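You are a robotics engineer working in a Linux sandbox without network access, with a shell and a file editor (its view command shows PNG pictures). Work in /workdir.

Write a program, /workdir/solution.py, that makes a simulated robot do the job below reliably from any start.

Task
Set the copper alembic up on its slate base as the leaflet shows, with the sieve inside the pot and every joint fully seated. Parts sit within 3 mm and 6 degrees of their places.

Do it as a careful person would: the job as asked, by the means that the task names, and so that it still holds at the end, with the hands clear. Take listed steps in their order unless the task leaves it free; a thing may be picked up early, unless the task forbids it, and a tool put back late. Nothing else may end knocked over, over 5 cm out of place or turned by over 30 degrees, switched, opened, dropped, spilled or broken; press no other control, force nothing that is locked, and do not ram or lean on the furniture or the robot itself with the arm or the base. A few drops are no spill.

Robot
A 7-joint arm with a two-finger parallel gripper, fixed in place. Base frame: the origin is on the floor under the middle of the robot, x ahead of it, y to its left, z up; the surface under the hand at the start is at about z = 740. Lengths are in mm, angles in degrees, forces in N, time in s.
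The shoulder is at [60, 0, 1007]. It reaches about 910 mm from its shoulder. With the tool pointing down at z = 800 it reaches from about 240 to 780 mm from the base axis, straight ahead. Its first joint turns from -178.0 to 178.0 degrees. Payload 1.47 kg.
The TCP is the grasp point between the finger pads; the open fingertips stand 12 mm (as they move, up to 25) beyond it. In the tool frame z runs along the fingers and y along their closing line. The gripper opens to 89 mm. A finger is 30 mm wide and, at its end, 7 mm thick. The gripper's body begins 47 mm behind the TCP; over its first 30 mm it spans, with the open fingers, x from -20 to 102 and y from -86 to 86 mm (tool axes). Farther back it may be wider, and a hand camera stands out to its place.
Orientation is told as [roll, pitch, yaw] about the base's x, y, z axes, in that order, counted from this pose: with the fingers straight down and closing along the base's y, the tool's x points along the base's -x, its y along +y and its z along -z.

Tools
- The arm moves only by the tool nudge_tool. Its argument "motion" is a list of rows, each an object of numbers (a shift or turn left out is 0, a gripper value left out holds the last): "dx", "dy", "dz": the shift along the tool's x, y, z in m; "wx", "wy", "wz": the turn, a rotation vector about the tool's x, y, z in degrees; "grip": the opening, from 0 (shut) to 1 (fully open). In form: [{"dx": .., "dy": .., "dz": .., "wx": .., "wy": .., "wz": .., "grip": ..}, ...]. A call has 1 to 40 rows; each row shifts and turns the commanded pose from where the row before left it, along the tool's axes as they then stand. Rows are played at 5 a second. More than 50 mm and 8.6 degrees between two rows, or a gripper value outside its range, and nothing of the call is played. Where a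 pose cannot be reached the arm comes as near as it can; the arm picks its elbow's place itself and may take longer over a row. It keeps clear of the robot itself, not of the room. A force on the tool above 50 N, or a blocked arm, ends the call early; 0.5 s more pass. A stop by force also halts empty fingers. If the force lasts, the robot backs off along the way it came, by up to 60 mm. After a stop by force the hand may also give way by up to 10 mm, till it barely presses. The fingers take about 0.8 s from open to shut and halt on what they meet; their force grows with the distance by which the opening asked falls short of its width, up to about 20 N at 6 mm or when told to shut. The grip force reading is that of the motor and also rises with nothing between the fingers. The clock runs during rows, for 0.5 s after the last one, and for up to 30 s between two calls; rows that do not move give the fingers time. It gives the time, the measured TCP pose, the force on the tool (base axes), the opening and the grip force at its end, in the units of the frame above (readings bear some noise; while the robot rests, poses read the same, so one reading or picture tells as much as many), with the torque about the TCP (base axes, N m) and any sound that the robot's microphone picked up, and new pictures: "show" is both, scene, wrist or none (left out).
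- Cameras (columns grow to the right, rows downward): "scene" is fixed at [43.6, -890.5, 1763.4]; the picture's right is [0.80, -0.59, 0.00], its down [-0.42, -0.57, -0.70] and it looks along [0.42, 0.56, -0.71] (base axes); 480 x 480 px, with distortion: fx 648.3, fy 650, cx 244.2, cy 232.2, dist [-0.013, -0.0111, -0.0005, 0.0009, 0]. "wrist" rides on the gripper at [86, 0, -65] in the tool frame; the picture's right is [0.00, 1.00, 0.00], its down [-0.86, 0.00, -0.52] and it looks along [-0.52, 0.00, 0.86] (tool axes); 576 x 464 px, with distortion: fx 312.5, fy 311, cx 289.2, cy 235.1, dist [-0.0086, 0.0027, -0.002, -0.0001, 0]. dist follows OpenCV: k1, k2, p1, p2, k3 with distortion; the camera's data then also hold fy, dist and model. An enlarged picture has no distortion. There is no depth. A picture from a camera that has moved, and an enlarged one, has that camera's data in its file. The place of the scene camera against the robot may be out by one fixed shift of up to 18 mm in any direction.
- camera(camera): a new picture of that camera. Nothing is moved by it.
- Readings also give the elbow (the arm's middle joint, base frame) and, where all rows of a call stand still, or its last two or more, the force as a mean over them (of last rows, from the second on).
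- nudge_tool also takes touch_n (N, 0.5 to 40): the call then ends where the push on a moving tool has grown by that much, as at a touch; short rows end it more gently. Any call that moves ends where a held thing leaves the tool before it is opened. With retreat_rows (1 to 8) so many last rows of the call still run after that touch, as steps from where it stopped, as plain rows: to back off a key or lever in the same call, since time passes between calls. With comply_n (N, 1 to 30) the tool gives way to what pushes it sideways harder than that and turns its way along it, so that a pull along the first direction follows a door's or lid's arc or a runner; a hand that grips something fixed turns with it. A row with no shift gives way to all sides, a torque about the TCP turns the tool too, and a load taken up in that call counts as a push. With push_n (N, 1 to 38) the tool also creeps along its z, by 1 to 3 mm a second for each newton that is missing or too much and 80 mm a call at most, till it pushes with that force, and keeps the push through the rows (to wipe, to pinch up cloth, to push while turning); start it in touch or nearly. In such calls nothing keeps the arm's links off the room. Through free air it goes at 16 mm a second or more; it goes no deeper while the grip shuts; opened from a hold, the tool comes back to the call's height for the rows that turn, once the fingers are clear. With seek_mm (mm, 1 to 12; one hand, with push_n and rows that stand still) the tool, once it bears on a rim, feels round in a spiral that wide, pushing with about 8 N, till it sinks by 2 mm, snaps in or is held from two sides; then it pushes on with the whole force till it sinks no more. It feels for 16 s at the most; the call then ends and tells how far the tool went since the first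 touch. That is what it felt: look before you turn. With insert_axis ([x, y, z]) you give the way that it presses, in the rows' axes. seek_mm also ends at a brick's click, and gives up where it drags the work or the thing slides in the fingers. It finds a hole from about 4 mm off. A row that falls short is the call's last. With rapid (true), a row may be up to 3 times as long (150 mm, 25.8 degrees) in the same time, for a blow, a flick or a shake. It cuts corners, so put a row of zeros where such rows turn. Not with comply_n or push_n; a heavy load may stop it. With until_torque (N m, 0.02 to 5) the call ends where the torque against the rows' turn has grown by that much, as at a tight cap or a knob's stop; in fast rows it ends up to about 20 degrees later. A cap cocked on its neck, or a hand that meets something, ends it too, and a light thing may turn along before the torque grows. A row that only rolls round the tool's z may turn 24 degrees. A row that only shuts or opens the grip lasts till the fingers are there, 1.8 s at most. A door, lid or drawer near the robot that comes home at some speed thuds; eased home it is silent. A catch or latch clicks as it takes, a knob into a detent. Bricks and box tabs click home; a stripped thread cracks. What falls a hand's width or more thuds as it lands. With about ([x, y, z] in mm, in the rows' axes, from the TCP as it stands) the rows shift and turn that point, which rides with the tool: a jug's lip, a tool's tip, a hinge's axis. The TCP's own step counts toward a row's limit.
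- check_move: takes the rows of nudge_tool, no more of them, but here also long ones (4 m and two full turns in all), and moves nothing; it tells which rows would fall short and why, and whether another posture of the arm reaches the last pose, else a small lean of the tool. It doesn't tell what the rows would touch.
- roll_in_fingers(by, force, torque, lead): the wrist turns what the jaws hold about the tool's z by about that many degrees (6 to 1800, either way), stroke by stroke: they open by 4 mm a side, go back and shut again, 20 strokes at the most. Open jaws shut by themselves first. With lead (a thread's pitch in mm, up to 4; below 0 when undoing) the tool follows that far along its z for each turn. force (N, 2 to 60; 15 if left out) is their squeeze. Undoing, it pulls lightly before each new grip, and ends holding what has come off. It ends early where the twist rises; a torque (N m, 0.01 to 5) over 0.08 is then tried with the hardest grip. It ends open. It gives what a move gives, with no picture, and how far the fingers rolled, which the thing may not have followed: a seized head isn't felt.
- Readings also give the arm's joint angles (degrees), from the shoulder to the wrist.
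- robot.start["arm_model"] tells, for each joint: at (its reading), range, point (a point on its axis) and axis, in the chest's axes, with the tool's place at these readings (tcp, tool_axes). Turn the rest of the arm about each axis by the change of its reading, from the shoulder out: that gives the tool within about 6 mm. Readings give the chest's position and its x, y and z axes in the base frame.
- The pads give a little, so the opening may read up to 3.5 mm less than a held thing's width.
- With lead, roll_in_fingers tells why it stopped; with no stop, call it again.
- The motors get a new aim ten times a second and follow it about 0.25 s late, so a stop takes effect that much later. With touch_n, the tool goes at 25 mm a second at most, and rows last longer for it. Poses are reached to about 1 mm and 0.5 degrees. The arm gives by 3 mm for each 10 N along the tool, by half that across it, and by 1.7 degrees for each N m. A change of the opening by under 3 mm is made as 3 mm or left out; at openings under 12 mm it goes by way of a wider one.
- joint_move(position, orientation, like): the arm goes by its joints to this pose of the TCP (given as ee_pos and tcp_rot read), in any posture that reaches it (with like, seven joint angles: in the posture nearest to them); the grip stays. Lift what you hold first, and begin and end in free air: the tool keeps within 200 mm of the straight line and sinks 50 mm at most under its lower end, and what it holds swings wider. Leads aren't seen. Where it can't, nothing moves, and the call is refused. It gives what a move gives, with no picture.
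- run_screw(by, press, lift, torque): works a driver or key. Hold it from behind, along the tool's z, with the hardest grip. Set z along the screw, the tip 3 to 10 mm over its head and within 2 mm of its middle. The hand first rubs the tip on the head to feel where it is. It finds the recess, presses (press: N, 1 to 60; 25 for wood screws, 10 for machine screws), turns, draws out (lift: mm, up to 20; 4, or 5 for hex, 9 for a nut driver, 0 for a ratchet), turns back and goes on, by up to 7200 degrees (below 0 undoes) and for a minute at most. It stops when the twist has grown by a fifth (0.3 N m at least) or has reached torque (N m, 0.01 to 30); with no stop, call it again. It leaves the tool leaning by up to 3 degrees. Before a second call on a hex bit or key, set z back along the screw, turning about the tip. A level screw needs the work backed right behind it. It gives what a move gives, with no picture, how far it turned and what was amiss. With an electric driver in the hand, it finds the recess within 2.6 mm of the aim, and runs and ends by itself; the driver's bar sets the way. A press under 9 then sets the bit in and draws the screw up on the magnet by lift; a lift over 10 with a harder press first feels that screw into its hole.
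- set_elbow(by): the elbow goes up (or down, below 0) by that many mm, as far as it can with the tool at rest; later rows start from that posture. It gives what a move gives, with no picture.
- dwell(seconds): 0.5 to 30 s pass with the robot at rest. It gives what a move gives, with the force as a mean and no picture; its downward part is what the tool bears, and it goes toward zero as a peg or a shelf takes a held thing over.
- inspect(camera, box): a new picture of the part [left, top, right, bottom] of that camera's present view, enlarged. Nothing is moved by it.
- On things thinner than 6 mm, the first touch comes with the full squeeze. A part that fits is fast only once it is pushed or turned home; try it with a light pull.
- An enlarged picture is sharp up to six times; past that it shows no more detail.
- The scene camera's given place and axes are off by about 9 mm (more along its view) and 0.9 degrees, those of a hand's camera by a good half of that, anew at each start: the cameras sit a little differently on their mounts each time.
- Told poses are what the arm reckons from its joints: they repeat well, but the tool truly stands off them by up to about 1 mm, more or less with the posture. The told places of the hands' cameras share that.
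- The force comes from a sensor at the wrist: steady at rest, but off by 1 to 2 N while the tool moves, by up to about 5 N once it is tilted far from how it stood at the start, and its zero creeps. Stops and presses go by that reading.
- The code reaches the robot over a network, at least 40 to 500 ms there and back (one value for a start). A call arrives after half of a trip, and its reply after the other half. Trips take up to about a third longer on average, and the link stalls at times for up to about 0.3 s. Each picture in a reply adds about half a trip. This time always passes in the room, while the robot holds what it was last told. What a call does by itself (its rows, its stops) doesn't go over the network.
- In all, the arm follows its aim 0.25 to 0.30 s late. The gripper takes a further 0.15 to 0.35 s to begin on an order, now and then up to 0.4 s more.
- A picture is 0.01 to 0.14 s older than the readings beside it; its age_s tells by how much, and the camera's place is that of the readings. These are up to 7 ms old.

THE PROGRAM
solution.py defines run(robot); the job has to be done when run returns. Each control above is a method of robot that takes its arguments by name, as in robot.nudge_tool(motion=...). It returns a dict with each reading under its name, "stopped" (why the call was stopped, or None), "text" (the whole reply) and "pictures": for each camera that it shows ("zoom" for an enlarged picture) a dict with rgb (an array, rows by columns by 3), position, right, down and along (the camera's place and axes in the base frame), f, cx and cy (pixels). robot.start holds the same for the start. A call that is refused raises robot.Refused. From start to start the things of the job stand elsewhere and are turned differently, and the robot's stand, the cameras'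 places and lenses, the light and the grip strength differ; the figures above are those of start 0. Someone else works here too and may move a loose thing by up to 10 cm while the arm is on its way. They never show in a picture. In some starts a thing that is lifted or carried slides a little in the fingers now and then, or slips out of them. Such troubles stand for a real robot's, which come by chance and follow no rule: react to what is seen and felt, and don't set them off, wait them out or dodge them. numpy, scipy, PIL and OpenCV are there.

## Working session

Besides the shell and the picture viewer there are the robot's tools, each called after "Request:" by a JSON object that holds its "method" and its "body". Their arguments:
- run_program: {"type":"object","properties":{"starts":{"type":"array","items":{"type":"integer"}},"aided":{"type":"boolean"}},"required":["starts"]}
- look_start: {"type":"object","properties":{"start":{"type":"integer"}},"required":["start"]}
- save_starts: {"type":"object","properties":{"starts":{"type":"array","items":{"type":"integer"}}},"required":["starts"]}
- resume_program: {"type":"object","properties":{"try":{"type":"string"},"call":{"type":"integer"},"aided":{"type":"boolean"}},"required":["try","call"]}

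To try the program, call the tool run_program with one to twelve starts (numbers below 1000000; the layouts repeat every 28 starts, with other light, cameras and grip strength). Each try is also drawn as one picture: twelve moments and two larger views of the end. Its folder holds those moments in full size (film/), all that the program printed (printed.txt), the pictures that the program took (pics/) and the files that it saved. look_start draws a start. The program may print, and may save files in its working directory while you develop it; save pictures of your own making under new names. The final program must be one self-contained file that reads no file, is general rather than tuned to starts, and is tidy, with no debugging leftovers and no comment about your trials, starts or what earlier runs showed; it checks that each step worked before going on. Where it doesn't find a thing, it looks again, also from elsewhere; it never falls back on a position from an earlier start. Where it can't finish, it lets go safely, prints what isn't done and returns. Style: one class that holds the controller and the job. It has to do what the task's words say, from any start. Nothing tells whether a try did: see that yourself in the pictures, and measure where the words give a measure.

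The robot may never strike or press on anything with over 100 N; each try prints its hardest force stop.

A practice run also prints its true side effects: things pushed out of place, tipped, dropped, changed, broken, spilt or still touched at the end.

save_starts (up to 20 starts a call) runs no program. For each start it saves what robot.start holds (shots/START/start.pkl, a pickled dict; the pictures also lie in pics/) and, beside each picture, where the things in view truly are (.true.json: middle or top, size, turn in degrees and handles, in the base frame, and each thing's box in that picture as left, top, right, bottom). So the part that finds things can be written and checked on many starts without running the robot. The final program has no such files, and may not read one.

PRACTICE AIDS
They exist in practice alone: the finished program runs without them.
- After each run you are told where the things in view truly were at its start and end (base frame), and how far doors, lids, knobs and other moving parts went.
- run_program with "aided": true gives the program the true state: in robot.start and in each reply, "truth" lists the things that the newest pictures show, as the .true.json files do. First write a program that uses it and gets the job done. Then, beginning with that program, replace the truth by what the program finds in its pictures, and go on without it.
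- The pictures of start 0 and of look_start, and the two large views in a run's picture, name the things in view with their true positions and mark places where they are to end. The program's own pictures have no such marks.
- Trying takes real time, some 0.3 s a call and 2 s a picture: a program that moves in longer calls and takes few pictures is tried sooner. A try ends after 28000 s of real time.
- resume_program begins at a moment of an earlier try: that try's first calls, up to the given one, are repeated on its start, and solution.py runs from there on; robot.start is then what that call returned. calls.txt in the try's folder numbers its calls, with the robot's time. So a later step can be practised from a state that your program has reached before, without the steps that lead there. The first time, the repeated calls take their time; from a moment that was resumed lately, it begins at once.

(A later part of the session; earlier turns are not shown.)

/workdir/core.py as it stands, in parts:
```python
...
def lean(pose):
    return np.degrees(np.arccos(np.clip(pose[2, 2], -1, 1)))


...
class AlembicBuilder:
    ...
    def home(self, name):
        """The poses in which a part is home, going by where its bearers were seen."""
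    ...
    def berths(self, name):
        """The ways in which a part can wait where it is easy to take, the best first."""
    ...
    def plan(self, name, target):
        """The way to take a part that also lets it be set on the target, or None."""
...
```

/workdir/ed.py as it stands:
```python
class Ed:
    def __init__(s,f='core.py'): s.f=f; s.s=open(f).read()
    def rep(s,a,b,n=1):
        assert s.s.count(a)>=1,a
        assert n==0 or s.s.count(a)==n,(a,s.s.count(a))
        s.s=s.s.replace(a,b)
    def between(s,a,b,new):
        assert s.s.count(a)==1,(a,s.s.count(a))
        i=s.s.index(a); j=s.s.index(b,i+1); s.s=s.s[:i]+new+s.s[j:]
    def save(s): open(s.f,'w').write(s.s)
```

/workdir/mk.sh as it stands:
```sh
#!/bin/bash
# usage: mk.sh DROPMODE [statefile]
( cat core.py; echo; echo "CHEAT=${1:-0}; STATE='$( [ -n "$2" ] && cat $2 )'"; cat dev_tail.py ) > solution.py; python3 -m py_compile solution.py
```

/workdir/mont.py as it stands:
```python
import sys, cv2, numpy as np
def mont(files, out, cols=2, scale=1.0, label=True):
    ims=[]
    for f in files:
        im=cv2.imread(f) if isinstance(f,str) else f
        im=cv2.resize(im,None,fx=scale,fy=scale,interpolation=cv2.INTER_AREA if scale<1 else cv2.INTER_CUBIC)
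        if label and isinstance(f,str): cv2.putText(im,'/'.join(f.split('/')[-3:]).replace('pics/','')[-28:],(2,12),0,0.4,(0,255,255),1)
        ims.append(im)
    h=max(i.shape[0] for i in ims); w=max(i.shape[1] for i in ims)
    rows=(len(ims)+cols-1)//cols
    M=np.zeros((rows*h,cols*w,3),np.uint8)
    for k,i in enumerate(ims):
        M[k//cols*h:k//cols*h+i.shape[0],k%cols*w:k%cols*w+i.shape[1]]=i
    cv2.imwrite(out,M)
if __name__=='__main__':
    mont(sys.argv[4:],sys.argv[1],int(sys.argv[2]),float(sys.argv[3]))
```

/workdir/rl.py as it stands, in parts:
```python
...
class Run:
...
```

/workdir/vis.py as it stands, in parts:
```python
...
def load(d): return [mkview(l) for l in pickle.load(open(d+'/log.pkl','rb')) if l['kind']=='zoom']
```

```bash
cd /workdir && cp core.py tmp/core_v5.py && python3 mkstate.py 017_start19:406 017_start21:673 017_start25:735 017_start22:620 && ./mk.sh 0 tmp/state.txt && ls -la solution.py && cat st.py dg.py; ls runs | tail -20
```

```text
017_start19:406 406 802.1 s inspect ['bucket'] None ['sieve']
017_start21:673 673 1339.7 s inspect ['neck'] None []
017_start25:735 735 1521.5 s inspect ['neck'] None []
017_start22:620 620 1181.5 s inspect ['dome'] None []
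-rw-r--r-- 1 agent agent 176165 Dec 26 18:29 solution.py
import sys,re
for f in sys.argv[1:]:
    print('==',f); cur=''; M=[]; G=[]
    for l in open(f+'/dbg.txt'):
        l=l.rstrip(); t=l.strip()
        if '> install' in l or '> set_aside' in l: cur=l.split()[2]
        if 'look_closely bucket False' in l: continue
        m=re.search(r'found (\w+) m([\d.]+) x([\d.]+)',l)
        if m:
            if float(m[2])<0.24 or float(m[2])-float(m[3])<0.06 or 'NOTE' in l or cur: print(' ',t)
            continue
        m=re.search(r'gap (\S+) drift \[(.*?), (.*?)\]',l)
        if m:
            G.append(f'{cur[:3]}{m[1]}')
            if abs(float(m[1]))>2 or max(abs(float(m[2])),abs(float(m[3])))>1.2: print(' ',cur,t)
            continue
        m=re.search(r'slid \[(.*?)\] \[(.*?)\].*true \[(.*?)\]',l)
        if m:
            if max(abs(float(x)) for x in (m[1]+','+m[2]+','+m[3]).split(','))>1.8: print(' ',cur,t)
            continue
        if 'touch:' in l:
            if 'off goal' in l and cur and 'take' in last: print(' ',cur,t)
            continue
        if t.startswith('> '): last=t
        m=re.search(r'fit (\w+) \[(\d+)\] u([\d.]+)(?: .*err \[(.*?), (.*?), (.*?)\] tilt ([\d.]+)/(\d+))?',l)
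        if m:
            if float(m[3])<0.38 or m[4] and (max(abs(float(m[i])) for i in (4,5,6))>3 or abs(float(m[7])-float(m[8]))>3): print(' ',t[:150])
        elif 'False' in l or 'STOP' in l or 'SOUND' in l or '> recover' in l or 'doubt ' in l and '>' not in t[:2] or t.startswith('home') or '> set_aside' in l or l.startswith('end') or 'Error' in l or 'File' in l or 'NOTE' in l or 'DROP' in l: print(' ',t[:170])
    print('  gaps',' '.join(G))
"""short story of a run for the given parts"""
import sys,re
parts=sys.argv[1].split(',')
for f in sys.argv[2:]:
    print('==',f); cur=''; last=''
    for l in open('runs/'+f+'/dbg.txt'):
        t=l.strip()
        if t.startswith('> install') or l.startswith('> set_aside'): cur=t.split()[2]
        if cur not in parts: continue
        if re.match(r'(< plan|DROP|found|STOP|SOUND|NOTE|gap|> set_aside|> set_down|> make_room|> survey|File|\w+Error)',t) or 'False' in t and not re.match(r'touch|< (take|put|sight)',t) or t.startswith('slid') and 'v' in parts or t.startswith('fit') and 'v' in parts:
            t=re.sub(r' w[\d.]+$| q\[.*?\]|; the commanded.*','',t)[:130]
            if t!=last: print(' ',t)
            last=t
015_start11
015_start12
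015_start13
015_start15
015_start17
015_start6
015_start9
016_start19
016_start21
016_start22
016_start24
016_start25
016_start6
017_start12
017_start19
017_start21
017_start22
017_start24
017_start25
018_start19
```

Request:
{"method": "resume_program", "body": {"try": "017_start19", "call": 406, "aided": true}}

```text
start 19: the program ran to its end; ended at 1541 s after 358 calls; force stops 0; side effects: none; picture: runs/019_start19/film.png
truly, at the start (base frame, mm): spirit burner middle [240.0, 646.0, 758.0], turned -2.0 degrees; glass receiver middle [572.0, 113.0, 760.0], turned 77.0 degrees; black stove middle [180.0, 421.0, 766.0], turned 7.0 degrees; brass stand middle [169.0, 716.0, 773.0], turned -176.0 degrees; copper pot middle [103.0, 521.0, 774.0], turned 128.0 degrees; plant sieve middle [485.0, 231.0, 756.0], turned -65.0 degrees; copper column middle [70.0, 622.0, 763.0], turned 34.0 degrees; onion dome middle [368.0, 587.0, 769.0], turned -25.0 degrees; cooling bucket middle [456.0, 154.0, 776.0], turned 27.0 degrees; cooling coil middle [335.0, 269.0, 763.0], turned 150.0 degrees; swan neck middle [605.0, 265.0, 803.0], turned -45.0 degrees; dial thermometer middle [533.0, 389.0, 757.0], turned -173.0 degrees; blue capped bottle middle [-38.0, 632.0, 777.0], turned -45.0 degrees; orange capped bottle middle [-83.0, 677.0, 777.0], turned -45.0 degrees; pink capped bottle middle [7.0, 677.0, 777.0], turned -45.0 degrees; white capped bottle middle [-127.0, 721.0, 777.0], turned -45.0 degrees
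truly, at the end (base frame, mm): spirit burner middle [342.0, 449.0, 772.0], turned -17.0 degrees; glass receiver middle [435.0, 358.0, 774.0], turned 106.0 degrees; black stove middle [343.0, 449.0, 780.0], turned -8.0 degrees; brass stand middle [434.0, 358.0, 787.0], turned 154.0 degrees; copper pot middle [343.0, 450.0, 833.0], turned 104.0 degrees; copper column middle [342.0, 450.0, 880.0], turned 4.0 degrees; onion dome middle [342.0, 450.0, 922.0], turned -26.0 degrees; cooling bucket middle [435.0, 358.0, 849.0], turned 57.0 degrees; cooling coil middle [434.0, 359.0, 853.0], turned -162.0 degrees; swan neck middle [388.0, 405.0, 941.0], turned -45.0 degrees; dial thermometer middle [342.0, 451.0, 982.0], turned -158.0 degrees; slate alembic base middle [389.0, 403.0, 751.0], turned -45.0 degrees; alembic leaflet middle [627.0, 583.0, 873.0], turned -44.0 degrees
The alembic is set up.
```

Request:
{"method": "resume_program", "body": {"try": "017_start21", "call": 673, "aided": true}}

```text
start 21: the program ran to its end; ended at 2238 s after 354 calls; force stops 0; side effects: none; picture: runs/020_start21/film.png
truly, at the start (base frame, mm): spirit burner middle [230.0, 548.0, 758.0], turned -1.0 degrees; glass receiver middle [401.0, 250.0, 760.0], turned -133.0 degrees; black stove middle [297.0, 314.0, 766.0], turned 32.0 degrees; brass stand middle [208.0, 702.0, 773.0], turned -155.0 degrees; copper pot middle [202.0, 457.0, 774.0], turned -45.0 degrees; plant sieve middle [552.0, 455.0, 756.0], turned -72.0 degrees; copper column middle [310.0, 498.0, 763.0], turned -33.0 degrees; onion dome middle [350.0, 616.0, 769.0], turned -40.0 degrees; cooling bucket middle [556.0, 15.0, 776.0], turned 171.0 degrees; cooling coil middle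 [581.0, 120.0, 763.0], turned 15.0 degrees; swan neck middle [675.0, 195.0, 803.0], turned -45.0 degrees; dial thermometer middle [747.0, 225.0, 757.0], turned -139.0 degrees; slate alembic base middle [460.0, 332.0, 751.0], turned -45.0 degrees
truly, at the end (base frame, mm): spirit burner middle [414.0, 379.0, 772.0], turned -30.0 degrees; black stove middle [414.0, 378.0, 780.0], turned 31.0 degrees; brass stand middle [506.0, 287.0, 787.0], turned 160.0 degrees; copper pot middle [414.0, 379.0, 833.0], turned -76.0 degrees; cooling bucket middle [506.0, 286.0, 849.0], turned -159.0 degrees; cooling coil middle [506.0, 286.0, 853.0], turned -151.0 degrees; dial thermometer middle [728.0, 210.0, 757.0], turned -166.0 degrees; slate alembic base middle [460.0, 332.0, 751.0], turned -45.0 degrees; alembic leaflet middle [701.0, 544.0, 873.0], turned -41.0 degrees
Not set up: thermometer
```

```bash
cd /workdir && python3 st.py runs/019_start19 runs/020_start21; grep -v '^ *fit\|^ *slid' runs/020_start21/dbg.txt | cut -c1-200 | head -150
```

```text
== runs/019_start19
  NOTE refused joint_move 414 it found no way there; nothing moved now [-5.5, -13.7, 53.0, 149.4, -9.2, 23.0, 175.0] like [149.3, 40.7, -98.1, 146.2, 47.8, 33.0, 133.8]
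  < swing  False w31.5
  NOTE refused joint_move 420 it found no way there; nothing moved now [-24.0, -19.9, 81.8, 151.4, 6.6, 18.6, 172.6] like [152.3, 33.2, -90.8, 149.3, 38.4, 23.6, 149.1]
  < swing  False w31.5
  coil gap 0.7 drift [-0.1, 3.5] call 441
  doubt sieve -> m0.40 c0.57 lean116 err [-0.3, 0.0, 0.1] tilt 115.8/115
  found sieve m0.40 x0.10 e0 lean116/115
  > set_aside sieve call 500 t 1015
  sieve slid [-3.2, 0.0, 1.6] [0.0, 1.6, -0.0] view 28 true [-0.7, -0.7, 0.1] err [-1.6, -2.5, -1.3] tilt 114.2/115
  sieve gap -4.5 drift [-0.2, 1.0] call 525
  fit sieve [30] u0.06 d [-1.0, -0.0, 0.0] [0.0, 0.0, -0.0] err [-19.1, 9.5, 9.6] tilt 42.0/0
  < sharpen sieve False w88.3
  < let_go sieve False w88.3
  < put sieve False w88.3
  > recover sieve call 531 t 1078
  home pot [31, 32] u0.49 d [-0.2, 0.0, -0.0] err [-0.3, 0.1, 0.3] tilt 0.0/0
  home coil [33, 34] u0.55 d [-0.8, 0.9, 0.8] err [-0.7, -0.4, 0.8] tilt 0.8/0
  doubt sieve -> m0.36 c0.62 lean1 err [0.0, 0.1, 0.7] tilt 1.2/0
  found sieve m0.36 x0.14 e0 lean1/0
  neck gap -2.3 drift [0.3, 0.4] call 707
  home thermometer [87, 88] u0.60 d [-0.1, 0.1, -0.0] err [-0.3, -0.3, 0.3] tilt 0.0/0
  home neck [89, 90] u0.45 d [0.2, -0.2, -0.0] err [0.0, -0.8, 0.8] tilt 0.0/0
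  end calls 762 t 1540.5 cpu 76.33756962300001
  gaps coi0.7 sie-4.5 sie0.8 col0.1 dom-0.6 nec-2.3 the0.3
== runs/020_start21
  fit thermometer [0] u0.12 d [-2.4, -3.5, 0.0] [0.0, 0.0, 0.0] err [19.7, -28.8, 0.0] tilt 180.0/90
  NOTE review gone ['thermometer'] view 0
  doubt thermometer -> m0.33 c0.58 lean90 err [-0.3, -0.2, -0.5] tilt 89.7/90
  found thermometer m0.33 x0.27 e0 lean90/90
  > set_aside thermometer call 697 t 1383
  < set_aside thermometer False w88.3
  < make_room thermometer False w88.3
  > recover thermometer call 697 t 1383
  home neck [7, 8] u0.56 d [-0.2, 1.2, -0.0] err [-0.1, -0.1, 0.8] tilt 0.0/0
  home neck [9, 10] u0.56 d [-0.1, 1.2, -0.0] err [0.0, -0.1, 0.8] tilt 0.0/0
  doubt thermometer -> m0.34 c0.58 lean90 err [-0.2, -0.0, -0.3] tilt 89.8/90
  found thermometer m0.34 x0.27 e0 lean90/90
  > set_aside thermometer call 739 t 1498
  < set_aside thermometer False w88.3
  < make_room thermometer False w88.3
  > recover thermometer call 739 t 1498
  home neck [18, 19] u0.57 d [-0.1, 1.2, -0.0] err [0.1, -0.2, 0.8] tilt 0.0/0
  home neck [20, 21] u0.57 d [-0.2, 1.2, -0.0] err [-0.1, -0.2, 0.8] tilt 0.0/0
  doubt thermometer -> m0.34 c0.58 lean90 err [-0.3, 0.1, -0.3] tilt 89.8/90
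  found thermometer m0.34 x0.28 e0 lean90/90
  > set_aside thermometer call 779 t 1604
  < set_aside thermometer False w88.3
  < make_room thermometer False w88.3
  > recover thermometer call 779 t 1604
  home neck [29, 30] u0.54 d [0.0, 1.4, -0.0] err [0.2, -0.0, 0.8] tilt 0.0/0
  home neck [31, 32] u0.56 d [0.0, 1.2, -0.0] err [0.2, -0.2, 0.8] tilt 0.0/0
  doubt thermometer -> m0.34 c0.58 lean90 err [-0.2, -0.1, -0.2] tilt 89.8/90
  found thermometer m0.34 x0.28 e0 lean90/90
  > set_aside thermometer call 821 t 1708
  < set_aside thermometer False w88.3
  < make_room thermometer False w88.3
  > recover thermometer call 821 t 1708
  home neck [40, 41] u0.57 d [0.3, 0.9, -0.0] err [0.4, -0.5, 0.8] tilt 0.0/0
  home neck [42, 43] u0.60 d [-0.0, 1.0, -0.0] err [0.1, -0.3, 0.8] tilt 0.0/0
  doubt thermometer -> m0.30 c0.59 lean90 err [-0.0, -0.0, -0.3] tilt 89.8/90
  found thermometer m0.30 x0.26 e0 lean90/90
  > set_aside thermometer call 862 t 1815
  < set_aside thermometer False w88.3
  < make_room thermometer False w88.3
  > recover thermometer call 862 t 1815
  home neck [51, 52] u0.58 d [-0.1, 1.3, -0.0] err [0.0, -0.0, 0.8] tilt 0.0/0
  home neck [53, 54] u0.59 d [-0.1, 1.4, -0.0] err [0.0, 0.0, 0.8] tilt 0.0/0
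  doubt thermometer -> m0.34 c0.58 lean90 err [-0.1, -0.2, -0.1] tilt 89.8/90
  found thermometer m0.34 x0.28 e0 lean90/90
  > set_aside thermometer call 903 t 1925
  < set_aside thermometer False w88.3
  < make_room thermometer False w88.3
  > recover thermometer call 903 t 1925
  home neck [62, 63] u0.54 d [-0.1, 1.2, -0.0] err [0.1, -0.2, 0.8] tilt 0.0/0
  home neck [64, 65] u0.55 d [-0.0, 1.0, -0.0] err [0.1, -0.4, 0.8] tilt 0.0/0
  doubt thermometer -> m0.34 c0.58 lean90 err [-0.2, -0.1, -0.1] tilt 89.8/90
  found thermometer m0.34 x0.28 e0 lean90/90
  fit thermometer [72] u0.24 d [0.3, 0.4, 0.0] [-0.0, -0.0, -0.0] err [0.1, 0.3, -0.1] tilt 89.8/90
  > set_aside thermometer call 945 t 2031
  < set_aside thermometer False w88.3
  < make_room thermometer False w88.3
  > recover thermometer call 945 t 2031
  home neck [73, 74] u0.60 d [0.1, 1.1, -0.0] err [0.2, -0.2, 0.8] tilt 0.0/0
  home neck [75, 76] u0.56 d [0.3, 0.8, -0.0] err [0.5, -0.6, 0.8] tilt 0.0/0
  doubt thermometer -> m0.29 c0.57 lean90 err [-0.3, -0.2, -0.1] tilt 89.9/90
  found thermometer m0.29 x0.25 e0 lean90/90
  > set_aside thermometer call 986 t 2127
  < set_aside thermometer False w88.3
  < make_room thermometer False w88.3
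  > recover thermometer call 986 t 2127
  home neck [84, 85] u0.56 d [-0.1, 1.4, -0.0] err [0.0, 0.0, 0.8] tilt 0.0/0
  home neck [86, 87] u0.59 d [-0.2, 1.1, -0.0] err [-0.1, -0.3, 0.8] tilt 0.0/0
  doubt thermometer -> m0.30 c0.58 lean90 err [-0.2, 0.0, -0.1] tilt 89.9/90
  found thermometer m0.30 x0.28 e0 lean90/90
  end calls 1027 t 2237.5 cpu 90.79632282300001
  gaps 
> install thermometer call 673 t 1337
    NOTE review gone ['thermometer'] view 0
  > look_again  call 676 t 1342
   joint_move 681 like [15.1, 34.3, 0.7, 81.7, 2.6, 38.1, -6.1] got [15.2, 34.4, 0.7, 81.4, 2.4, 38.4, -5.9]
    > settle_doubt  call 689 t 1360
   joint_move 695 like [22.5, 50.0, -1.0, 51.7, -4.1, 76.7, -108.1] got [22.5, 50.1, -1.0, 51.4, -4.1, 77.0, -108.1]
      doubt thermometer -> m0.33 c0.58 lean90 err [-0.3, -0.2, -0.5] tilt 89.7/90
     found thermometer m0.33 x0.27 e0 lean90/90 
  < look_again  None w88.3
  < plan thermometer None w88.3
  > set_aside thermometer call 697 t 1383
    < plan thermometer None w88.3
    < plan thermometer None w88.3
    < plan thermometer None w88.3
    < plan thermometer None w88.3
    < plan thermometer None w88.3
  < set_aside thermometer False w88.3
  > make_room thermometer call 697 t 1383
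  < make_room thermometer False w88.3
  > recover thermometer call 697 t 1383
    > check_towers  call 700 t 1394
   joint_move 703 like [32.6, 7.6, 0.2, 85.3, 5.0, 87.3, 86.8] got [33.4, 7.6, -0.7, 85.3, 5.1, 87.4, 86.9]
   joint_move 707 like [46.4, 12.3, -0.3, 79.1, -4.8, 89.5, -79.6] got [44.5, 12.1, 1.9, 79.3, -5.2, 89.4, -79.4]
         home neck [7, 8] u0.56 d [-0.2, 1.2, -0.0] err [-0.1, -0.1, 0.8] tilt 0.0/0
         home neck [9, 10] u0.56 d [-0.1, 1.2, -0.0] err [0.0, -0.1, 0.8] tilt 0.0/0
    < check_towers  None w88.3
    > look_again  call 715 t 1441
   joint_move 720 like [18.1, 31.3, 0.3, 86.5, 1.1, 36.2, -2.4] got [18.2, 31.3, 0.3, 86.5, 0.9, 36.2, -2.1]
      > settle_doubt  call 728 t 1466
   joint_move 734 like [22.5, 50.2, -1.0, 51.3, -4.1, 77.0, -108.1] got [22.6, 50.1, -1.1, 51.4, -4.0, 77.0, -108.2]
        doubt thermometer -> m0.34 c0.58 lean90 err [-0.2, -0.0, -0.3] tilt 89.8/90
       found thermometer m0.34 x0.27 e0 lean90/90 
    < look_again  None w88.3
< install thermometer None w88.3
> install thermometer call 736 t 1490
  < plan thermometer None w88.3
  > set_aside thermometer call 739 t 1498
    < plan thermometer None w88.3
    < plan thermometer None w88.3
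    < plan thermometer None w88.3
    < plan thermometer None w88.3
    < plan thermometer None w88.3
  < set_aside thermometer False w88.3
  > make_room thermometer call 739 t 1498
  < make_room thermometer False w88.3
  > recover thermometer call 739 t 1498
    > check_towers  call 742 t 1502
         home neck [18, 19] u0.57 d [-0.1, 1.2, -0.0] err [0.1, -0.2, 0.8] tilt 0.0/0
         home neck [20, 21] u0.57 d [-0.2, 1.2, -0.0] err [-0.1, -0.2, 0.8] tilt 0.0/0
    < check_towers  None w88.3
    > look_again  call 754 t 1542
   joint_move 759 like [18.1, 31.4, 0.3, 86.4, 1.1, 36.2, -2.4] got [17.8, 31.5, 0.6, 86.2, 0.8, 36.5, -1.9]
      > settle_doubt  call 767 t 1567
   joint_move 773 like [22.5, 50.1, -1.0, 51.2, -4.1, 77.0, -108.1] got [22.8, 50.0, -1.7, 51.4, -3.5, 77.1, -108.3]
        doubt thermometer -> m0.34 c0.58 lean90 err [-0.3, 0.1, -0.3] tilt 89.8/90
       found thermometer m0.34 x0.28 e0 lean90/90 
    < look_again  None w88.3
< install thermometer None w88.3
> install thermometer call 775 t 1591
   joint_move 777 like [28.2, 3.5, -0.4, 102.5, -15.1, 51.7, 34.8] got [29.7, 3.5, -1.8, 102.5, -15.2, 51.6, 34.8]
  < plan thermometer None w88.3
  > set_aside thermometer call 779 t 1604
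    < plan thermometer None w88.3
    < plan thermometer None w88.3
    < plan thermometer None w88.3
    < plan thermometer None w88.3
    < plan thermometer None w88.3
  < set_aside thermometer False w88.3
  > make_room thermometer call 779 t 1604
  < make_room thermometer False w88.3
  > recover thermometer call 779 t 1604
    > check_towers  call 782 t 1608
   joint_move 787 like [46.4, 12.3, -0.3, 79.1, -4.8, 89.5, -79.6] got [44.4, 12.2, 2.2, 79.2, -5.5, 89.6, -79.1]
         home neck [29, 30] u0.54 d [0.0, 1.4, -0.0] err [0.2, -0.0, 0.8] tilt 0.0/0
         home neck [31, 32] u0.56 d [0.0, 1.2, -0.0] err [0.2, -0.2, 0.8] tilt 0.0/0
    < check_towers  None w88.3
    > look_again  call 795 t 1646
   joint_move 797 like [7.8, 19.3, 3.1, 103.3, 19.6, 36.1, -43.2] got [7.8, 19.3, 3.2, 103.0, 19.1, 36.5, -42.7]
   joint_move 807 like [11.0, 41.7, 4.3, 62.4, 22.3, 83.9, -109.6] got [9.8, 41.6, 6.2, 62.8, 21.0, 83.5, -109.1]
      > settle_doubt  call 809 t 1672
   joint_move 811 like [11.8, 55.6, 1.0, 41.2, 4.2, 83.4, 86.0] got [12.2, 56.1, 0.2, 40.3, 4.8, 83.9, 86.1]
   joint_move 816 like [22.5, 50.2, -1.0, 51.2, -4.1, 77.0, -108.1] got [22.6, 50.1, -1.0, 51.3, -4.1, 77.1, -108.1]
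        doubt thermometer -> m0.34 c0.58 lean90 err [-0.2, -0.1, -0.2] tilt 89.8/90
       found thermometer m0.34 x0.28 e0 lean90/90 
    < look_again  None w88.3
< install thermometer None w88.3
> install thermometer call 818 t 1700
  < plan thermometer None w88.3
  > set_aside thermometer call 821 t 1708
    < plan thermometer None w88.3
    < plan thermometer None w88.3
    < plan thermometer None w88.3
    < plan thermometer None w88.3
    < plan thermometer None w88.3
  < set_aside thermometer False w88.3
  > make_room thermometer call 821 t 1708
  < make_room thermometer False w88.3
  > recover thermometer call 821 t 1708
    > check_towers  call 824 t 1711
         home neck [40, 41] u0.57 d [0.3, 0.9, -0.0] err [0.4, -0.5, 0.8] tilt 0.0/0
         home neck [42, 43] u0.60 d [-0.0, 1.0, -0.0] err [0.1, -0.3, 0.8] tilt 0.0/0
    < check_towers  None w88.3
    > look_again  call 838 t 1755
      > settle_doubt  call 850 t 1776
   joint_move 852 like [12.3, 44.9, 0.9, 60.4, 4.1, 72.8, 111.0] got [13.0, 44.8, -0.1, 60.5, 4.7, 72.7, 110.7]
   joint_move 857 like [21.4, 42.2, -0.7, 65.4, -3.3, 68.9, -133.9] got [21.6, 42.2, -1.0, 65.2, -3.0, 69.0, -134.0]
        doubt thermometer -> m0.30 c0.59 lean90 err [-0.0, -0.0, -0.3] tilt 89.8/90
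       found thermometer m0.30 x0.26 e0 lean90/90 
    < look_again  None w88.3
< install thermometer None w88.3
> install thermometer call 859 t 1806
  < plan thermometer None w88.3
  > set_aside thermometer call 862 t 1815
    < plan thermometer None w88.3
    < plan thermometer None w88.3
    < plan thermometer None w88.3
    < plan thermometer None w88.3
    < plan thermometer None w88.3
  < set_aside thermometer False w88.3
  > make_room thermometer call 862 t 1815
  < make_room thermometer False w88.3
  > recover thermometer call 862 t 1815
    > check_towers  call 865 t 1819
         home neck [51, 52] u0.58 d [-0.1, 1.3, -0.0] err [0.0, -0.0, 0.8] tilt 0.0/0
         home neck [53, 54] u0.59 d [-0.1, 1.4, -0.0] err [0.0, 0.0, 0.8] tilt 0.0/0
    < check_towers  None w88.3
    > look_again  call 877 t 1857
   joint_move 882 like [31.6, 51.9, -5.3, 48.3, -21.1, 71.2, 74.0] got [31.9, 52.1, -5.8, 48.0, -20.8, 71.3, 74.0]
   joint_move 889 like [20.8, 30.5, 2.1, 78.6, 12.5, 68.5, -81.8] got [20.1, 30.4, 3.2, 78.7, 12.0, 68.5, -81.3]
      > settle_doubt  call 891 t 1888
   joint_move 893 like [11.8, 55.7, 1.0, 41.1, 4.2, 83.5, 86.0] got [12.1, 56.1, 0.2, 40.3, 5.0, 84.0, 85.6]
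   joint_move 898 like [22.5, 50.2, -1.0, 51.2, -4.1, 77.1, -108.1] got [22.8, 50.3, -1.5, 51.0, -3.9, 77.2, -108.4]
        doubt thermometer -> m0.34 c0.58 lean90 err [-0.1, -0.2, -0.1] tilt 89.8/90
       found thermometer m0.34 x0.28 e0 lean90/90 
    < look_again  None w88.3
< install thermometer None w88.3
> install thermometer call 900 t 1915
  < plan thermometer None w88.3
  > set_aside thermometer call 903 t 1925
    < plan thermometer None w88.3
    < plan thermometer None w88.3
    < plan thermometer None w88.3
    < plan thermometer None w88.3
    < plan thermometer None w88.3
  < set_aside thermometer False w88.3
  > make_room thermometer call 903 t 1925
  < make_room thermometer False w88.3
  > recover thermometer call 903 t 1925
    > check_towers  call 906 t 1928
         home neck [62, 63] u0.54 d [-0.1, 1.2, -0.0] err [0.1, -0.2, 0.8] tilt 0.0/0
```

```bash
cd /workdir && cat rl.py t31.py; ls runs/020_start21 runs/020_start21/pics | head -30
```

```text
import glob,pickle,cv2,numpy as np
import core
from core import *
from offl import Fake,NAMES,pose_of,NECK_IN_REST
from mont import mont
class Run:
    def __init__(s,d):
        s.d=d; D=pickle.load(open(d+'/log.pkl','rb')); s.L=D['log']; s.b=AlembicBuilder(Fake(D['start'])); s.b.skew=D['skew']; s.end=D['places']
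        s.files=sorted(glob.glob(d+'/pics/*_zoom.png'),key=lambda f:int(f.split('/')[-1].split('_')[0])); s.b.table=s.end['slate'][2,3]
        if len(s.files)!=len(s.L): print('count mismatch',d,len(s.files),len(s.L))
    def view(s,i):
        l=s.L[i]; b=s.b; rgb=cv2.imread(s.files[i])[...,::-1].copy(); T=l['told']
        pic=dict(rgb=rgb,position=T[:3,3],right=T[:3,0],down=T[:3,1],along=T[:3,2],f=l['focal'],cx=l['centre'][0],cy=l['centre'][1])
        class R:
            def inspect(q,**k): return {'pictures':{'zoom':pic}}
        b.robot=R(); b.tool=l['tool']; b.opening=l['opening']; b.held=l['held']; b.in_hand=l['in_hand']; b.places=dict(l['places'])
        v=b.snap(); v.rgb=rgb; v.index=i; v.l=l; v.run=s; return v
    def survey(s): return [s.view(i) for i,l in enumerate(s.L[:24]) if l['stack'] and l['stack'][0][0]=='survey']
    def use(s,v): s.b.places=dict(v.l['places']); return s.b
def sightings(r,name,extra=True):
    """(view index, pose, kind)"""
    out=[]
    for i,l in enumerate(r.L):
        top=l['stack'][-1] if l['stack'] else ('','')
        t=l['truth'].get(name)
        if top==('sharpen',name): p=l['places'][name]; kind='look'
        elif top[0]=='still_held' and l['held']==name: p=l['tool']@l['in_hand']; kind='hand'
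        elif top[0]=='extra' and extra and t and name in l['places']: p=l['places'][name]; kind='extra'
        else: continue
        if t and name in PARTS:
            d=np.array(t['centre'])-mapped(p,(0,0,PARTS[name].height/2))
            if norm(d)>12 and kind!='extra': continue
            if abs(d[2])>2.5 and kind!='hand': p=frame(d)@p
        out.append((i,p,kind))
    return out
def crop(b,v,name,p,size=420,dots=True,pts=None):
    cam=v.told@b.skew; w=pixels(v,mapped(inv(cam),mapped(p,MODELS[name].skin if pts is None else pts)))
    H,W=v.rgb.shape[:2]; lo=np.clip(w.min(0)-8,0,[W,H]); hi=np.clip(w.max(0)+8,0,[W,H]); k=size/max((hi-lo).max(),40); o=(lo+hi)/2-size/2/k
    im=cv2.warpAffine(v.rgb[...,::-1],np.array([[k,0,-o[0]*k],[0,k,-o[1]*k]]),(size,size),flags=cv2.INTER_CUBIC)
    if im.mean()<110 or name=='stove': im=(255*(im/255.)**0.7).astype(np.uint8)
    if dots:
        _,e,_,_=b.edges_in(name,p,v)
        for x in e: cv2.circle(im,tuple(np.round((x-o)*k*8).astype(int)),7,(0,255,0),-1,cv2.LINE_AA,3)
    cv2.putText(im,f'{v.run.d[-7:]} {v.index}',(2,12),0,0.4,(255,0,0)); return im
def refit(r,name,i,p,kind):
    v=r.view(i); b=r.use(v); t=1.5*(name=='neck' or lean(p)>20)
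    p2,u=b.fit(name,p,[v],(1.5,1.5,0.7,0.3,0.3,t),about=frame(mapped(p,MODELS[name].middle)),reach=3)
    return v,p2,u
if __name__=='__main__':
    import sys
    name=sys.argv[1]; ims=[]
    for a in sys.argv[2:]:
        d,idx=a.split(':'); r=Run('runs/'+d); S=sightings(r,name)
        if not idx: print(d,[(i,k) for i,p,k in S]); continue
        for i,p,k in S:
            if str(i) in idx.split(','):
                v,p2,u=refit(r,name,i,p,k); ims.append(crop(r.b,v,name,p2))
    if ims: mont(ims,'tmp/m.png',3)
"""offline planning for fallen parts, with the towers as they'd be"""
import sys,time
from rl import *
rng=np.random.default_rng(0)
ORDER=list(itertools.chain(*STEPS))
def show(p): return 'None' if not p else f'lean{180-lean(p.poses[1]):.0f} set{180-lean(p.tag.tool):.0f} at{np.round(p.tag.tool[:3,3]).tolist()} r{p.room:.0f} c{p.cost:.0f}'
for d in sys.argv[2:]:
    r=Run('runs/'+d); b=r.b; b.held=None
    first=[l for l in r.L if l['stack'] and l['stack'][0][0] in('install','take')][0]['places']
    for n in sys.argv[1].split(','):
        sl=first['slate']; rest=first['rest']
        if n=='neck':
            base=rest@IN_REST['neck']
            cases={'astride28':rest@frame((-78.7,53.5,51))@tilt(-27,10)@frame((0,0,-42.5)),'astride48':rest@frame((-69,54.5,56))@tilt(-25,42)@frame((0,0,-42.5))}
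            for k in range(4):
                p=frame(turn=(90*[1,-1][k//2],0,0))@frame(-PARTS[n].middle); cases[f'flat{k}']=sl@frame((rng.uniform(150,260),rng.uniform(-120,-90) if k%2 else rng.uniform(150,170),7.5))@spin(rng.uniform(0,360))@p
            cases['onrest']=rest@frame((20,25,37.5))@spin(rng.uniform(-20,20))@p
        else:
            cases={f'{lean(a):.0f}':frame(first[n][:3,3]*(1,1,0)+UP*b.table)@spin(rng.uniform(0,360))@a for a in attitudes(n)[1:]}
        for k,p in cases.items():
            b.places=dict(first); b.done=[]
            for m in ORDER[:ORDER.index(n)]: b.places[m]=b.home(m).poses[0]; b.done.append(m)
            b.places[n]=p; t=time.time(); out=show(b.plan(n,b.home(n)))
            if out=='None' or n=='neck':
                for target in b.berths(n):
                    q=b.plan(n,target)
                    if q: out+=f' | berth {lean(target.poses[0]):.0f} '+show(q); break
            print(d[4:],n,k,out,f'{time.time()-t:.0f}s',flush=True)
runs/020_start21:
calls.txt
dbg.txt
film
film.png
log.pkl
pics
printed.txt
solution.py

runs/020_start21/pics:
1003_zoom.json
1003_zoom.png
1008_zoom.json
1008_zoom.png
1011_zoom.json
1011_zoom.png
1018_zoom.json
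1018_zoom.png
1022_zoom.json
1022_zoom.png
1025_zoom.json
1025_zoom.png
1028_zoom.json
1028_zoom.png
1032_zoom.json
1032_zoom.png
1035_zoom.json
1035_zoom.png
1039_zoom.json
```

```bash
cd /workdir && cat > t32.py <<'E'
import sys
from rl import *
r=Run('runs/020_start21'); b=r.b
ims=[cv2.imread(r.files[i]) for i in (0,5,6)]
mont(ims,'tmp/m.png',3)
l=r.L[7]; print([ (i,'thermometer' in l['places']) for i,l in enumerate(r.L[:20])])
l=[l for l in r.L if 'thermometer' in l['places'] and abs(lean(l['places']['thermometer'])-90)<5][0]
b.places=dict(l['places']); b.done=list(l['done']); b.held=None
D=pickle.load(open(r.d+'/log.pkl','rb')); b.clutter=D['clutter']
p=b.places['thermometer']; print(np.round(inv(b.places['rest'])@p,2)); print(np.round(p,2))
E
python3 t32.py
```

```text
count mismatch runs/020_start21 95 94
[(0, True), (1, False), (2, False), (3, False), (4, False), (5, False), (6, False), (7, False), (8, False), (9, False), (10, False), (11, False), (12, False), (13, False), (14, False), (15, False), (16, False), (17, True), (18, False), (19, False)]
[[  0.     0.53   0.85  12.56]
 [ -0.     0.85  -0.53 117.06]
 [ -1.     0.     0.    16.64]
 [  0.     0.     0.     1.  ]]
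[[ 0.0000e+00  9.7000e-01  2.3000e-01  7.2386e+02]
 [-0.0000e+00  2.3000e-01 -9.7000e-01  2.2651e+02]
 [-1.0000e+00  0.0000e+00  0.0000e+00  7.5664e+02]
 [ 0.0000e+00  0.0000e+00  0.0000e+00  1.0000e+00]]
```

View /workdir/tmp/m.png

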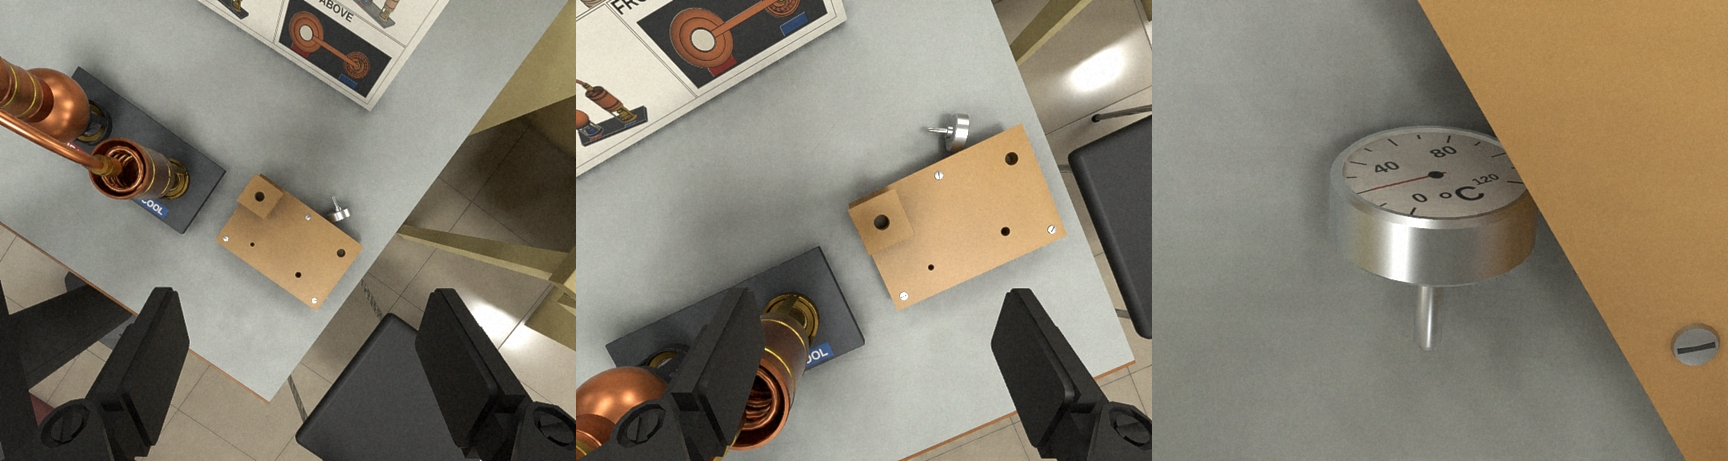

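```bash
cd /workdir && cat > tmp/e1.py <<'E'
from ed import Ed
e=Ed()
e.rep('grips=[(23.5, 34)], on=["neck"]','grips=[(23.5, 34), (-13, 5)], on=["neck"]')
e.rep('''        slant = lean(self.places[name]) * (name != "neck")
        slant = 180 - slant if slant > 160 else slant
''','''        slant = lean(self.places[name]) * (name != "neck")
        slant = 180 - slant if slant > 160 else slant
''')
e.rep('''            for grips in target.grips:
                extra''','''            for grips in target.grips[:None if min(slant, abs(pitch)) > 55 else 1]:
                extra''')
e.save()
E
PYTHONPATH=. python3 tmp/e1.py && cat >> t32.py <<'E'
def show(p): return 'None' if not p else f'w{p.tag.width} lean{180-lean(p.poses[1]):.0f} set{180-lean(p.tag.tool):.0f} at{np.round(p.tag.tool[:3,3]).tolist()} r{p.room:.0f} c{p.cost:.0f}'
n='thermometer'
print(show(b.plan(n,b.home(n))))
for target in b.berths(n): print(round(lean(target.poses[0])),show(b.plan(n,target)))
E
python3 t32.py
```

```text
count mismatch runs/020_start21 95 94
[(0, True), (1, False), (2, False), (3, False), (4, False), (5, False), (6, False), (7, False), (8, False), (9, False), (10, False), (11, False), (12, False), (13, False), (14, False), (15, False), (16, False), (17, True), (18, False), (19, False)]
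[[  0.     0.53   0.85  12.56]
 [ -0.     0.85  -0.53 117.06]
 [ -1.     0.     0.    16.64]
 [  0.     0.     0.     1.  ]]
[[ 0.0000e+00  9.7000e-01  2.3000e-01  7.2386e+02]
 [-0.0000e+00  2.3000e-01 -9.7000e-01  2.2651e+02]
 [-1.0000e+00  0.0000e+00  0.0000e+00  7.5664e+02]
 [ 0.0000e+00  0.0000e+00  0.0000e+00  1.0000e+00]]
None
0 None
0 None
103 w5 lean0 set90 at[-16.0, 0.0, 2.0] r4 c56
56 None
90 w5 lean0 set90 at[-16.0, 0.0, 2.0] r4 c55
```

```bash
cd /workdir && ./mk.sh 0 tmp/state.txt
```

```text
(no output)
```

Request:
{"method": "resume_program", "body": {"try": "017_start21", "call": 673, "aided": true}}

```text
start 21: the program ran to its end; ended at 1646 s after 140 calls; force stops 0; side effects: none; picture: runs/021_start21/film.png
truly, at the start (base frame, mm): spirit burner middle [230.0, 548.0, 758.0], turned -1.0 degrees; glass receiver middle [401.0, 250.0, 760.0], turned -133.0 degrees; black stove middle [297.0, 314.0, 766.0], turned 32.0 degrees; brass stand middle [208.0, 702.0, 773.0], turned -155.0 degrees; copper pot middle [202.0, 457.0, 774.0], turned -45.0 degrees; plant sieve middle [552.0, 455.0, 756.0], turned -72.0 degrees; copper column middle [310.0, 498.0, 763.0], turned -33.0 degrees; onion dome middle [350.0, 616.0, 769.0], turned -40.0 degrees; cooling bucket middle [556.0, 15.0, 776.0], turned 171.0 degrees; cooling coil middle [581.0, 120.0, 763.0], turned 15.0 degrees; swan neck middle [675.0, 195.0, 803.0], turned -45.0 degrees; dial thermometer middle [747.0, 225.0, 757.0], turned -139.0 degrees; slate alembic base middle [460.0, 332.0, 751.0], turned -45.0 degrees
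truly, at the end (base frame, mm): spirit burner middle [414.0, 379.0, 772.0], turned -30.0 degrees; glass receiver middle [506.0, 286.0, 774.0], turned -134.0 degrees; black stove middle [414.0, 378.0, 780.0], turned 31.0 degrees; brass stand middle [506.0, 287.0, 787.0], turned 160.0 degrees; copper pot middle [414.0, 379.0, 833.0], turned -76.0 degrees; copper column middle [414.0, 379.0, 880.0], turned -48.0 degrees; onion dome middle [414.0, 378.0, 922.0], turned -55.0 degrees; cooling bucket middle [506.0, 286.0, 849.0], turned -159.0 degrees; cooling coil middle [506.0, 286.0, 853.0], turned -151.0 degrees; swan neck middle [460.0, 332.0, 941.0], turned -45.0 degrees; dial thermometer middle [414.0, 378.0, 982.0], turned -117.0 degrees; slate alembic base middle [460.0, 332.0, 751.0], turned -45.0 degrees; alembic leaflet middle [701.0, 544.0, 873.0], turned -41.0 degrees
The alembic is set up.
```

Request:
{"method": "resume_program", "body": {"try": "017_start25", "call": 735, "aided": true}}

```text
start 25: the program ran to its end; ended at 1992 s after 207 calls; force stops 0; side effects: none; picture: runs/022_start25/film.png
truly, at the start (base frame, mm): spirit burner middle [462.0, 502.0, 758.0], turned -90.0 degrees; glass receiver middle [675.0, 107.0, 760.0], turned 13.0 degrees; black stove middle [333.0, 407.0, 766.0], turned -33.0 degrees; brass stand middle [377.0, 612.0, 773.0], turned -81.0 degrees; copper pot middle [276.0, 490.0, 774.0], turned 143.0 degrees; plant sieve middle [614.0, 411.0, 756.0], turned -147.0 degrees; copper column middle [567.0, 471.0, 763.0], turned 78.0 degrees; onion dome middle [393.0, 300.0, 769.0], turned -59.0 degrees; cooling bucket middle [616.0, 47.0, 776.0], turned -171.0 degrees; cooling coil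 middle [546.0, 184.0, 763.0], turned 37.0 degrees; swan neck middle [746.0, 194.0, 803.0], turned -45.0 degrees; dial thermometer middle [699.0, 352.0, 757.0], turned -164.0 degrees; slate alembic base middle [530.0, 332.0, 751.0], turned -45.0 degrees; alembic leaflet middle [707.0, 598.0, 873.0], turned -38.0 degrees
truly, at the end (base frame, mm): spirit burner middle [485.0, 378.0, 772.0], turned -105.0 degrees; glass receiver middle [577.0, 287.0, 774.0], turned 29.0 degrees; black stove middle [485.0, 379.0, 780.0], turned -42.0 degrees; brass stand middle [576.0, 287.0, 787.0], turned -125.0 degrees; copper pot middle [485.0, 380.0, 833.0], turned 113.0 degrees; copper column middle [485.0, 380.0, 880.0], turned 78.0 degrees; onion dome middle [485.0, 381.0, 922.0], turned -59.0 degrees; cooling bucket middle [576.0, 287.0, 849.0], turned -142.0 degrees; cooling coil middle [576.0, 288.0, 853.0], turned -165.0 degrees; swan neck middle [531.0, 334.0, 941.0], turned -45.0 degrees; dial thermometer middle [485.0, 380.0, 982.0], turned -168.0 degrees; slate alembic base middle [530.0, 332.0, 751.0], turned -45.0 degrees; alembic leaflet middle [707.0, 598.0, 873.0], turned -38.0 degrees
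The alembic is set up.
```

Request:
{"method": "resume_program", "body": {"try": "017_start22", "call": 620, "aided": true}}

```text
start 22: the program ran to its end; ended at 2341 s after 505 calls; force stops 0; side effects: none; picture: runs/023_start22/film.png
truly, at the start (base frame, mm): spirit burner middle [123.0, 589.0, 758.0], turned 144.0 degrees; glass receiver middle [608.0, 12.0, 760.0], turned 180.0 degrees; black stove middle [253.0, 263.0, 766.0], turned 174.0 degrees; brass stand middle [260.0, 465.0, 773.0], turned -111.0 degrees; copper pot middle [153.0, 381.0, 774.0], turned 20.0 degrees; plant sieve middle [457.0, 396.0, 756.0], turned -42.0 degrees; copper column middle [363.0, 589.0, 763.0], turned 133.0 degrees; onion dome middle [244.0, 637.0, 769.0], turned -76.0 degrees; cooling bucket middle [472.0, 88.0, 776.0], turned -87.0 degrees; cooling coil middle [657.0, 221.0, 763.0], turned -114.0 degrees; swan neck middle [640.0, 159.0, 803.0], turned -45.0 degrees; dial thermometer middle [576.0, 289.0, 757.0], turned -155.0 degrees; slate alembic base middle [424.0, 297.0, 751.0], turned -45.0 degrees
truly, at the end (base frame, mm): spirit burner middle [379.0, 344.0, 772.0], turned 99.0 degrees; glass receiver middle [470.0, 251.0, 774.0], turned -150.0 degrees; black stove middle [378.0, 344.0, 780.0], turned 159.0 degrees; brass stand middle [471.0, 251.0, 787.0], turned -141.0 degrees; copper pot middle [378.0, 344.0, 833.0], turned -9.0 degrees; copper column middle [378.0, 344.0, 880.0], turned 119.0 degrees; onion dome middle [378.0, 345.0, 922.0], turned -106.0 degrees; cooling bucket middle [471.0, 251.0, 849.0], turned -72.0 degrees; cooling coil middle [472.0, 251.0, 853.0], turned -163.0 degrees; swan neck middle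 [719.0, 238.0, 749.0], turned -68.0 degrees; dial thermometer middle [576.0, 289.0, 757.0], turned -155.0 degrees; alembic leaflet middle [687.0, 439.0, 873.0], turned -43.0 degrees; slate alembic base middle [424.0, 297.0, 751.0], turned -45.0 degrees
Not set up: neck, thermometer
```

```bash
cd /workdir; python3 dg.py thermometer 021_start21 022_start25; python3 dg.py neck 023_start22 | head -60
```

```text
== 021_start21
  NOTE review gone ['thermometer'] view 0
  found thermometer m0.33 x0.27 e0 lean90/90
  < plan thermometer None
  > set_aside thermometer call 697 t 1383
  < plan thermometer None
  < plan thermometer w5 lean0 set90 r4 c55
  gap -4.7 drift [-0.6, 0.2] call 720
  < sharpen thermometer False
  < let_go thermometer False
  found thermometer m0.38 x0.06 e1 lean90/90
  < plan thermometer w34 lean0 set90 r47 c4
  < look_closely neck False
  gap -0.8 drift [-0.3, 0.3] call 791
== 022_start25
  < plan thermometer None
  > set_aside thermometer call 738 t 1527
  < plan thermometer None
  < plan thermometer w5.0 lean24 set156 r9 c64
  gap -1.3 drift [0.8, 0.4] call 765
  < sharpen thermometer False
  < let_go thermometer False
  found thermometer m0.34 x0.05 e0 lean90/90
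  < plan thermometer w34 lean0 set90 r47 c8
  < look_closely neck False
  < travel  False
  < insert  False
  < look_closely neck False
  < travel  False
  < insert  False
  < travel  False
  < insert  False
  < travel  False
  < insert  False
  < travel  False
  < insert  False
  < travel  False
  < insert  False
  > set_down  call 833 t 1744
  gap 0.2 drift [0.4, 0.4] call 845
  found thermometer m0.42 x0.04 e1 lean55/55
  < plan thermometer w34 lean7 set48 r52 c8
  gap 0.6 drift [0.1, 0.5] call 920
== 023_start22
  < plan neck w10 lean32 set105 r5 c131
  > set_aside neck call 623 t 1190
  < plan neck None
  < plan neck w10 lean31 set107 r10 c61
  NOTE moved neck call 636 [489.0, 331.0, 757.0] -> [493.0, 332.0, 758.0] tilt 87
  gap -1.9 drift [-0.5, 1.2] call 650
  < sharpen neck False
  < let_go neck False
  found neck m0.43 x0.25 e1 lean97/97
  < plan neck None
  > set_aside neck call 697 t 1366
  < plan neck None
  < plan neck w10 lean10 set93 r30 c12
  NOTE moved neck call 711 [193.0, 442.0, 749.0] -> [188.0, 443.0, 753.0] tilt 105
  gap -6.6 drift [-0.2, 0.6] call 721
  < insert  False
  gap -6.0 drift [0.1, 0.1] call 730
  < insert  False
  gap -6.5 drift [-0.4, 0.9] call 738
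  < insert  False
  gap -6.2 drift [-0.5, 0.8] call 748
  < insert  False
  gap -5.9 drift [-0.0, -0.1] call 757
  < insert  False
  gap -5.7 drift [-0.2, 0.5] call 765
  < insert  False
  > set_down  call 766 t 1482
  gap 3.1 drift [3.6, 2.6] call 781
  < insert  False
  found neck m0.50 x0.24 e1 lean98/97
  < plan neck None
  > set_aside neck call 824 t 1625
  < plan neck None
  < set_aside neck False
  > make_room neck call 824 t 1625
  < make_room neck False
  found neck m0.48 x0.06 e2 lean98/97
  < plan neck None
  > set_aside neck call 863 t 1717
  < plan neck None
  < set_aside neck False
  > make_room neck call 863 t 1717
  < make_room neck False
  found neck m0.52 x0.03 e1 lean98/97
  < plan neck None
  > set_aside neck call 906 t 1816
  < plan neck None
  < set_aside neck False
  > make_room neck call 906 t 1816
  < make_room neck False
  found neck m0.49 x0.28 e2 lean98/97
  < plan neck None
  > set_aside neck call 950 t 1923
  < plan neck None
  < set_aside neck False
  > make_room neck call 950 t 1923
  < make_room neck False
  > survey  call 977 t 1984
  found neck m0.25 x0.16 e3 lean90/97
```

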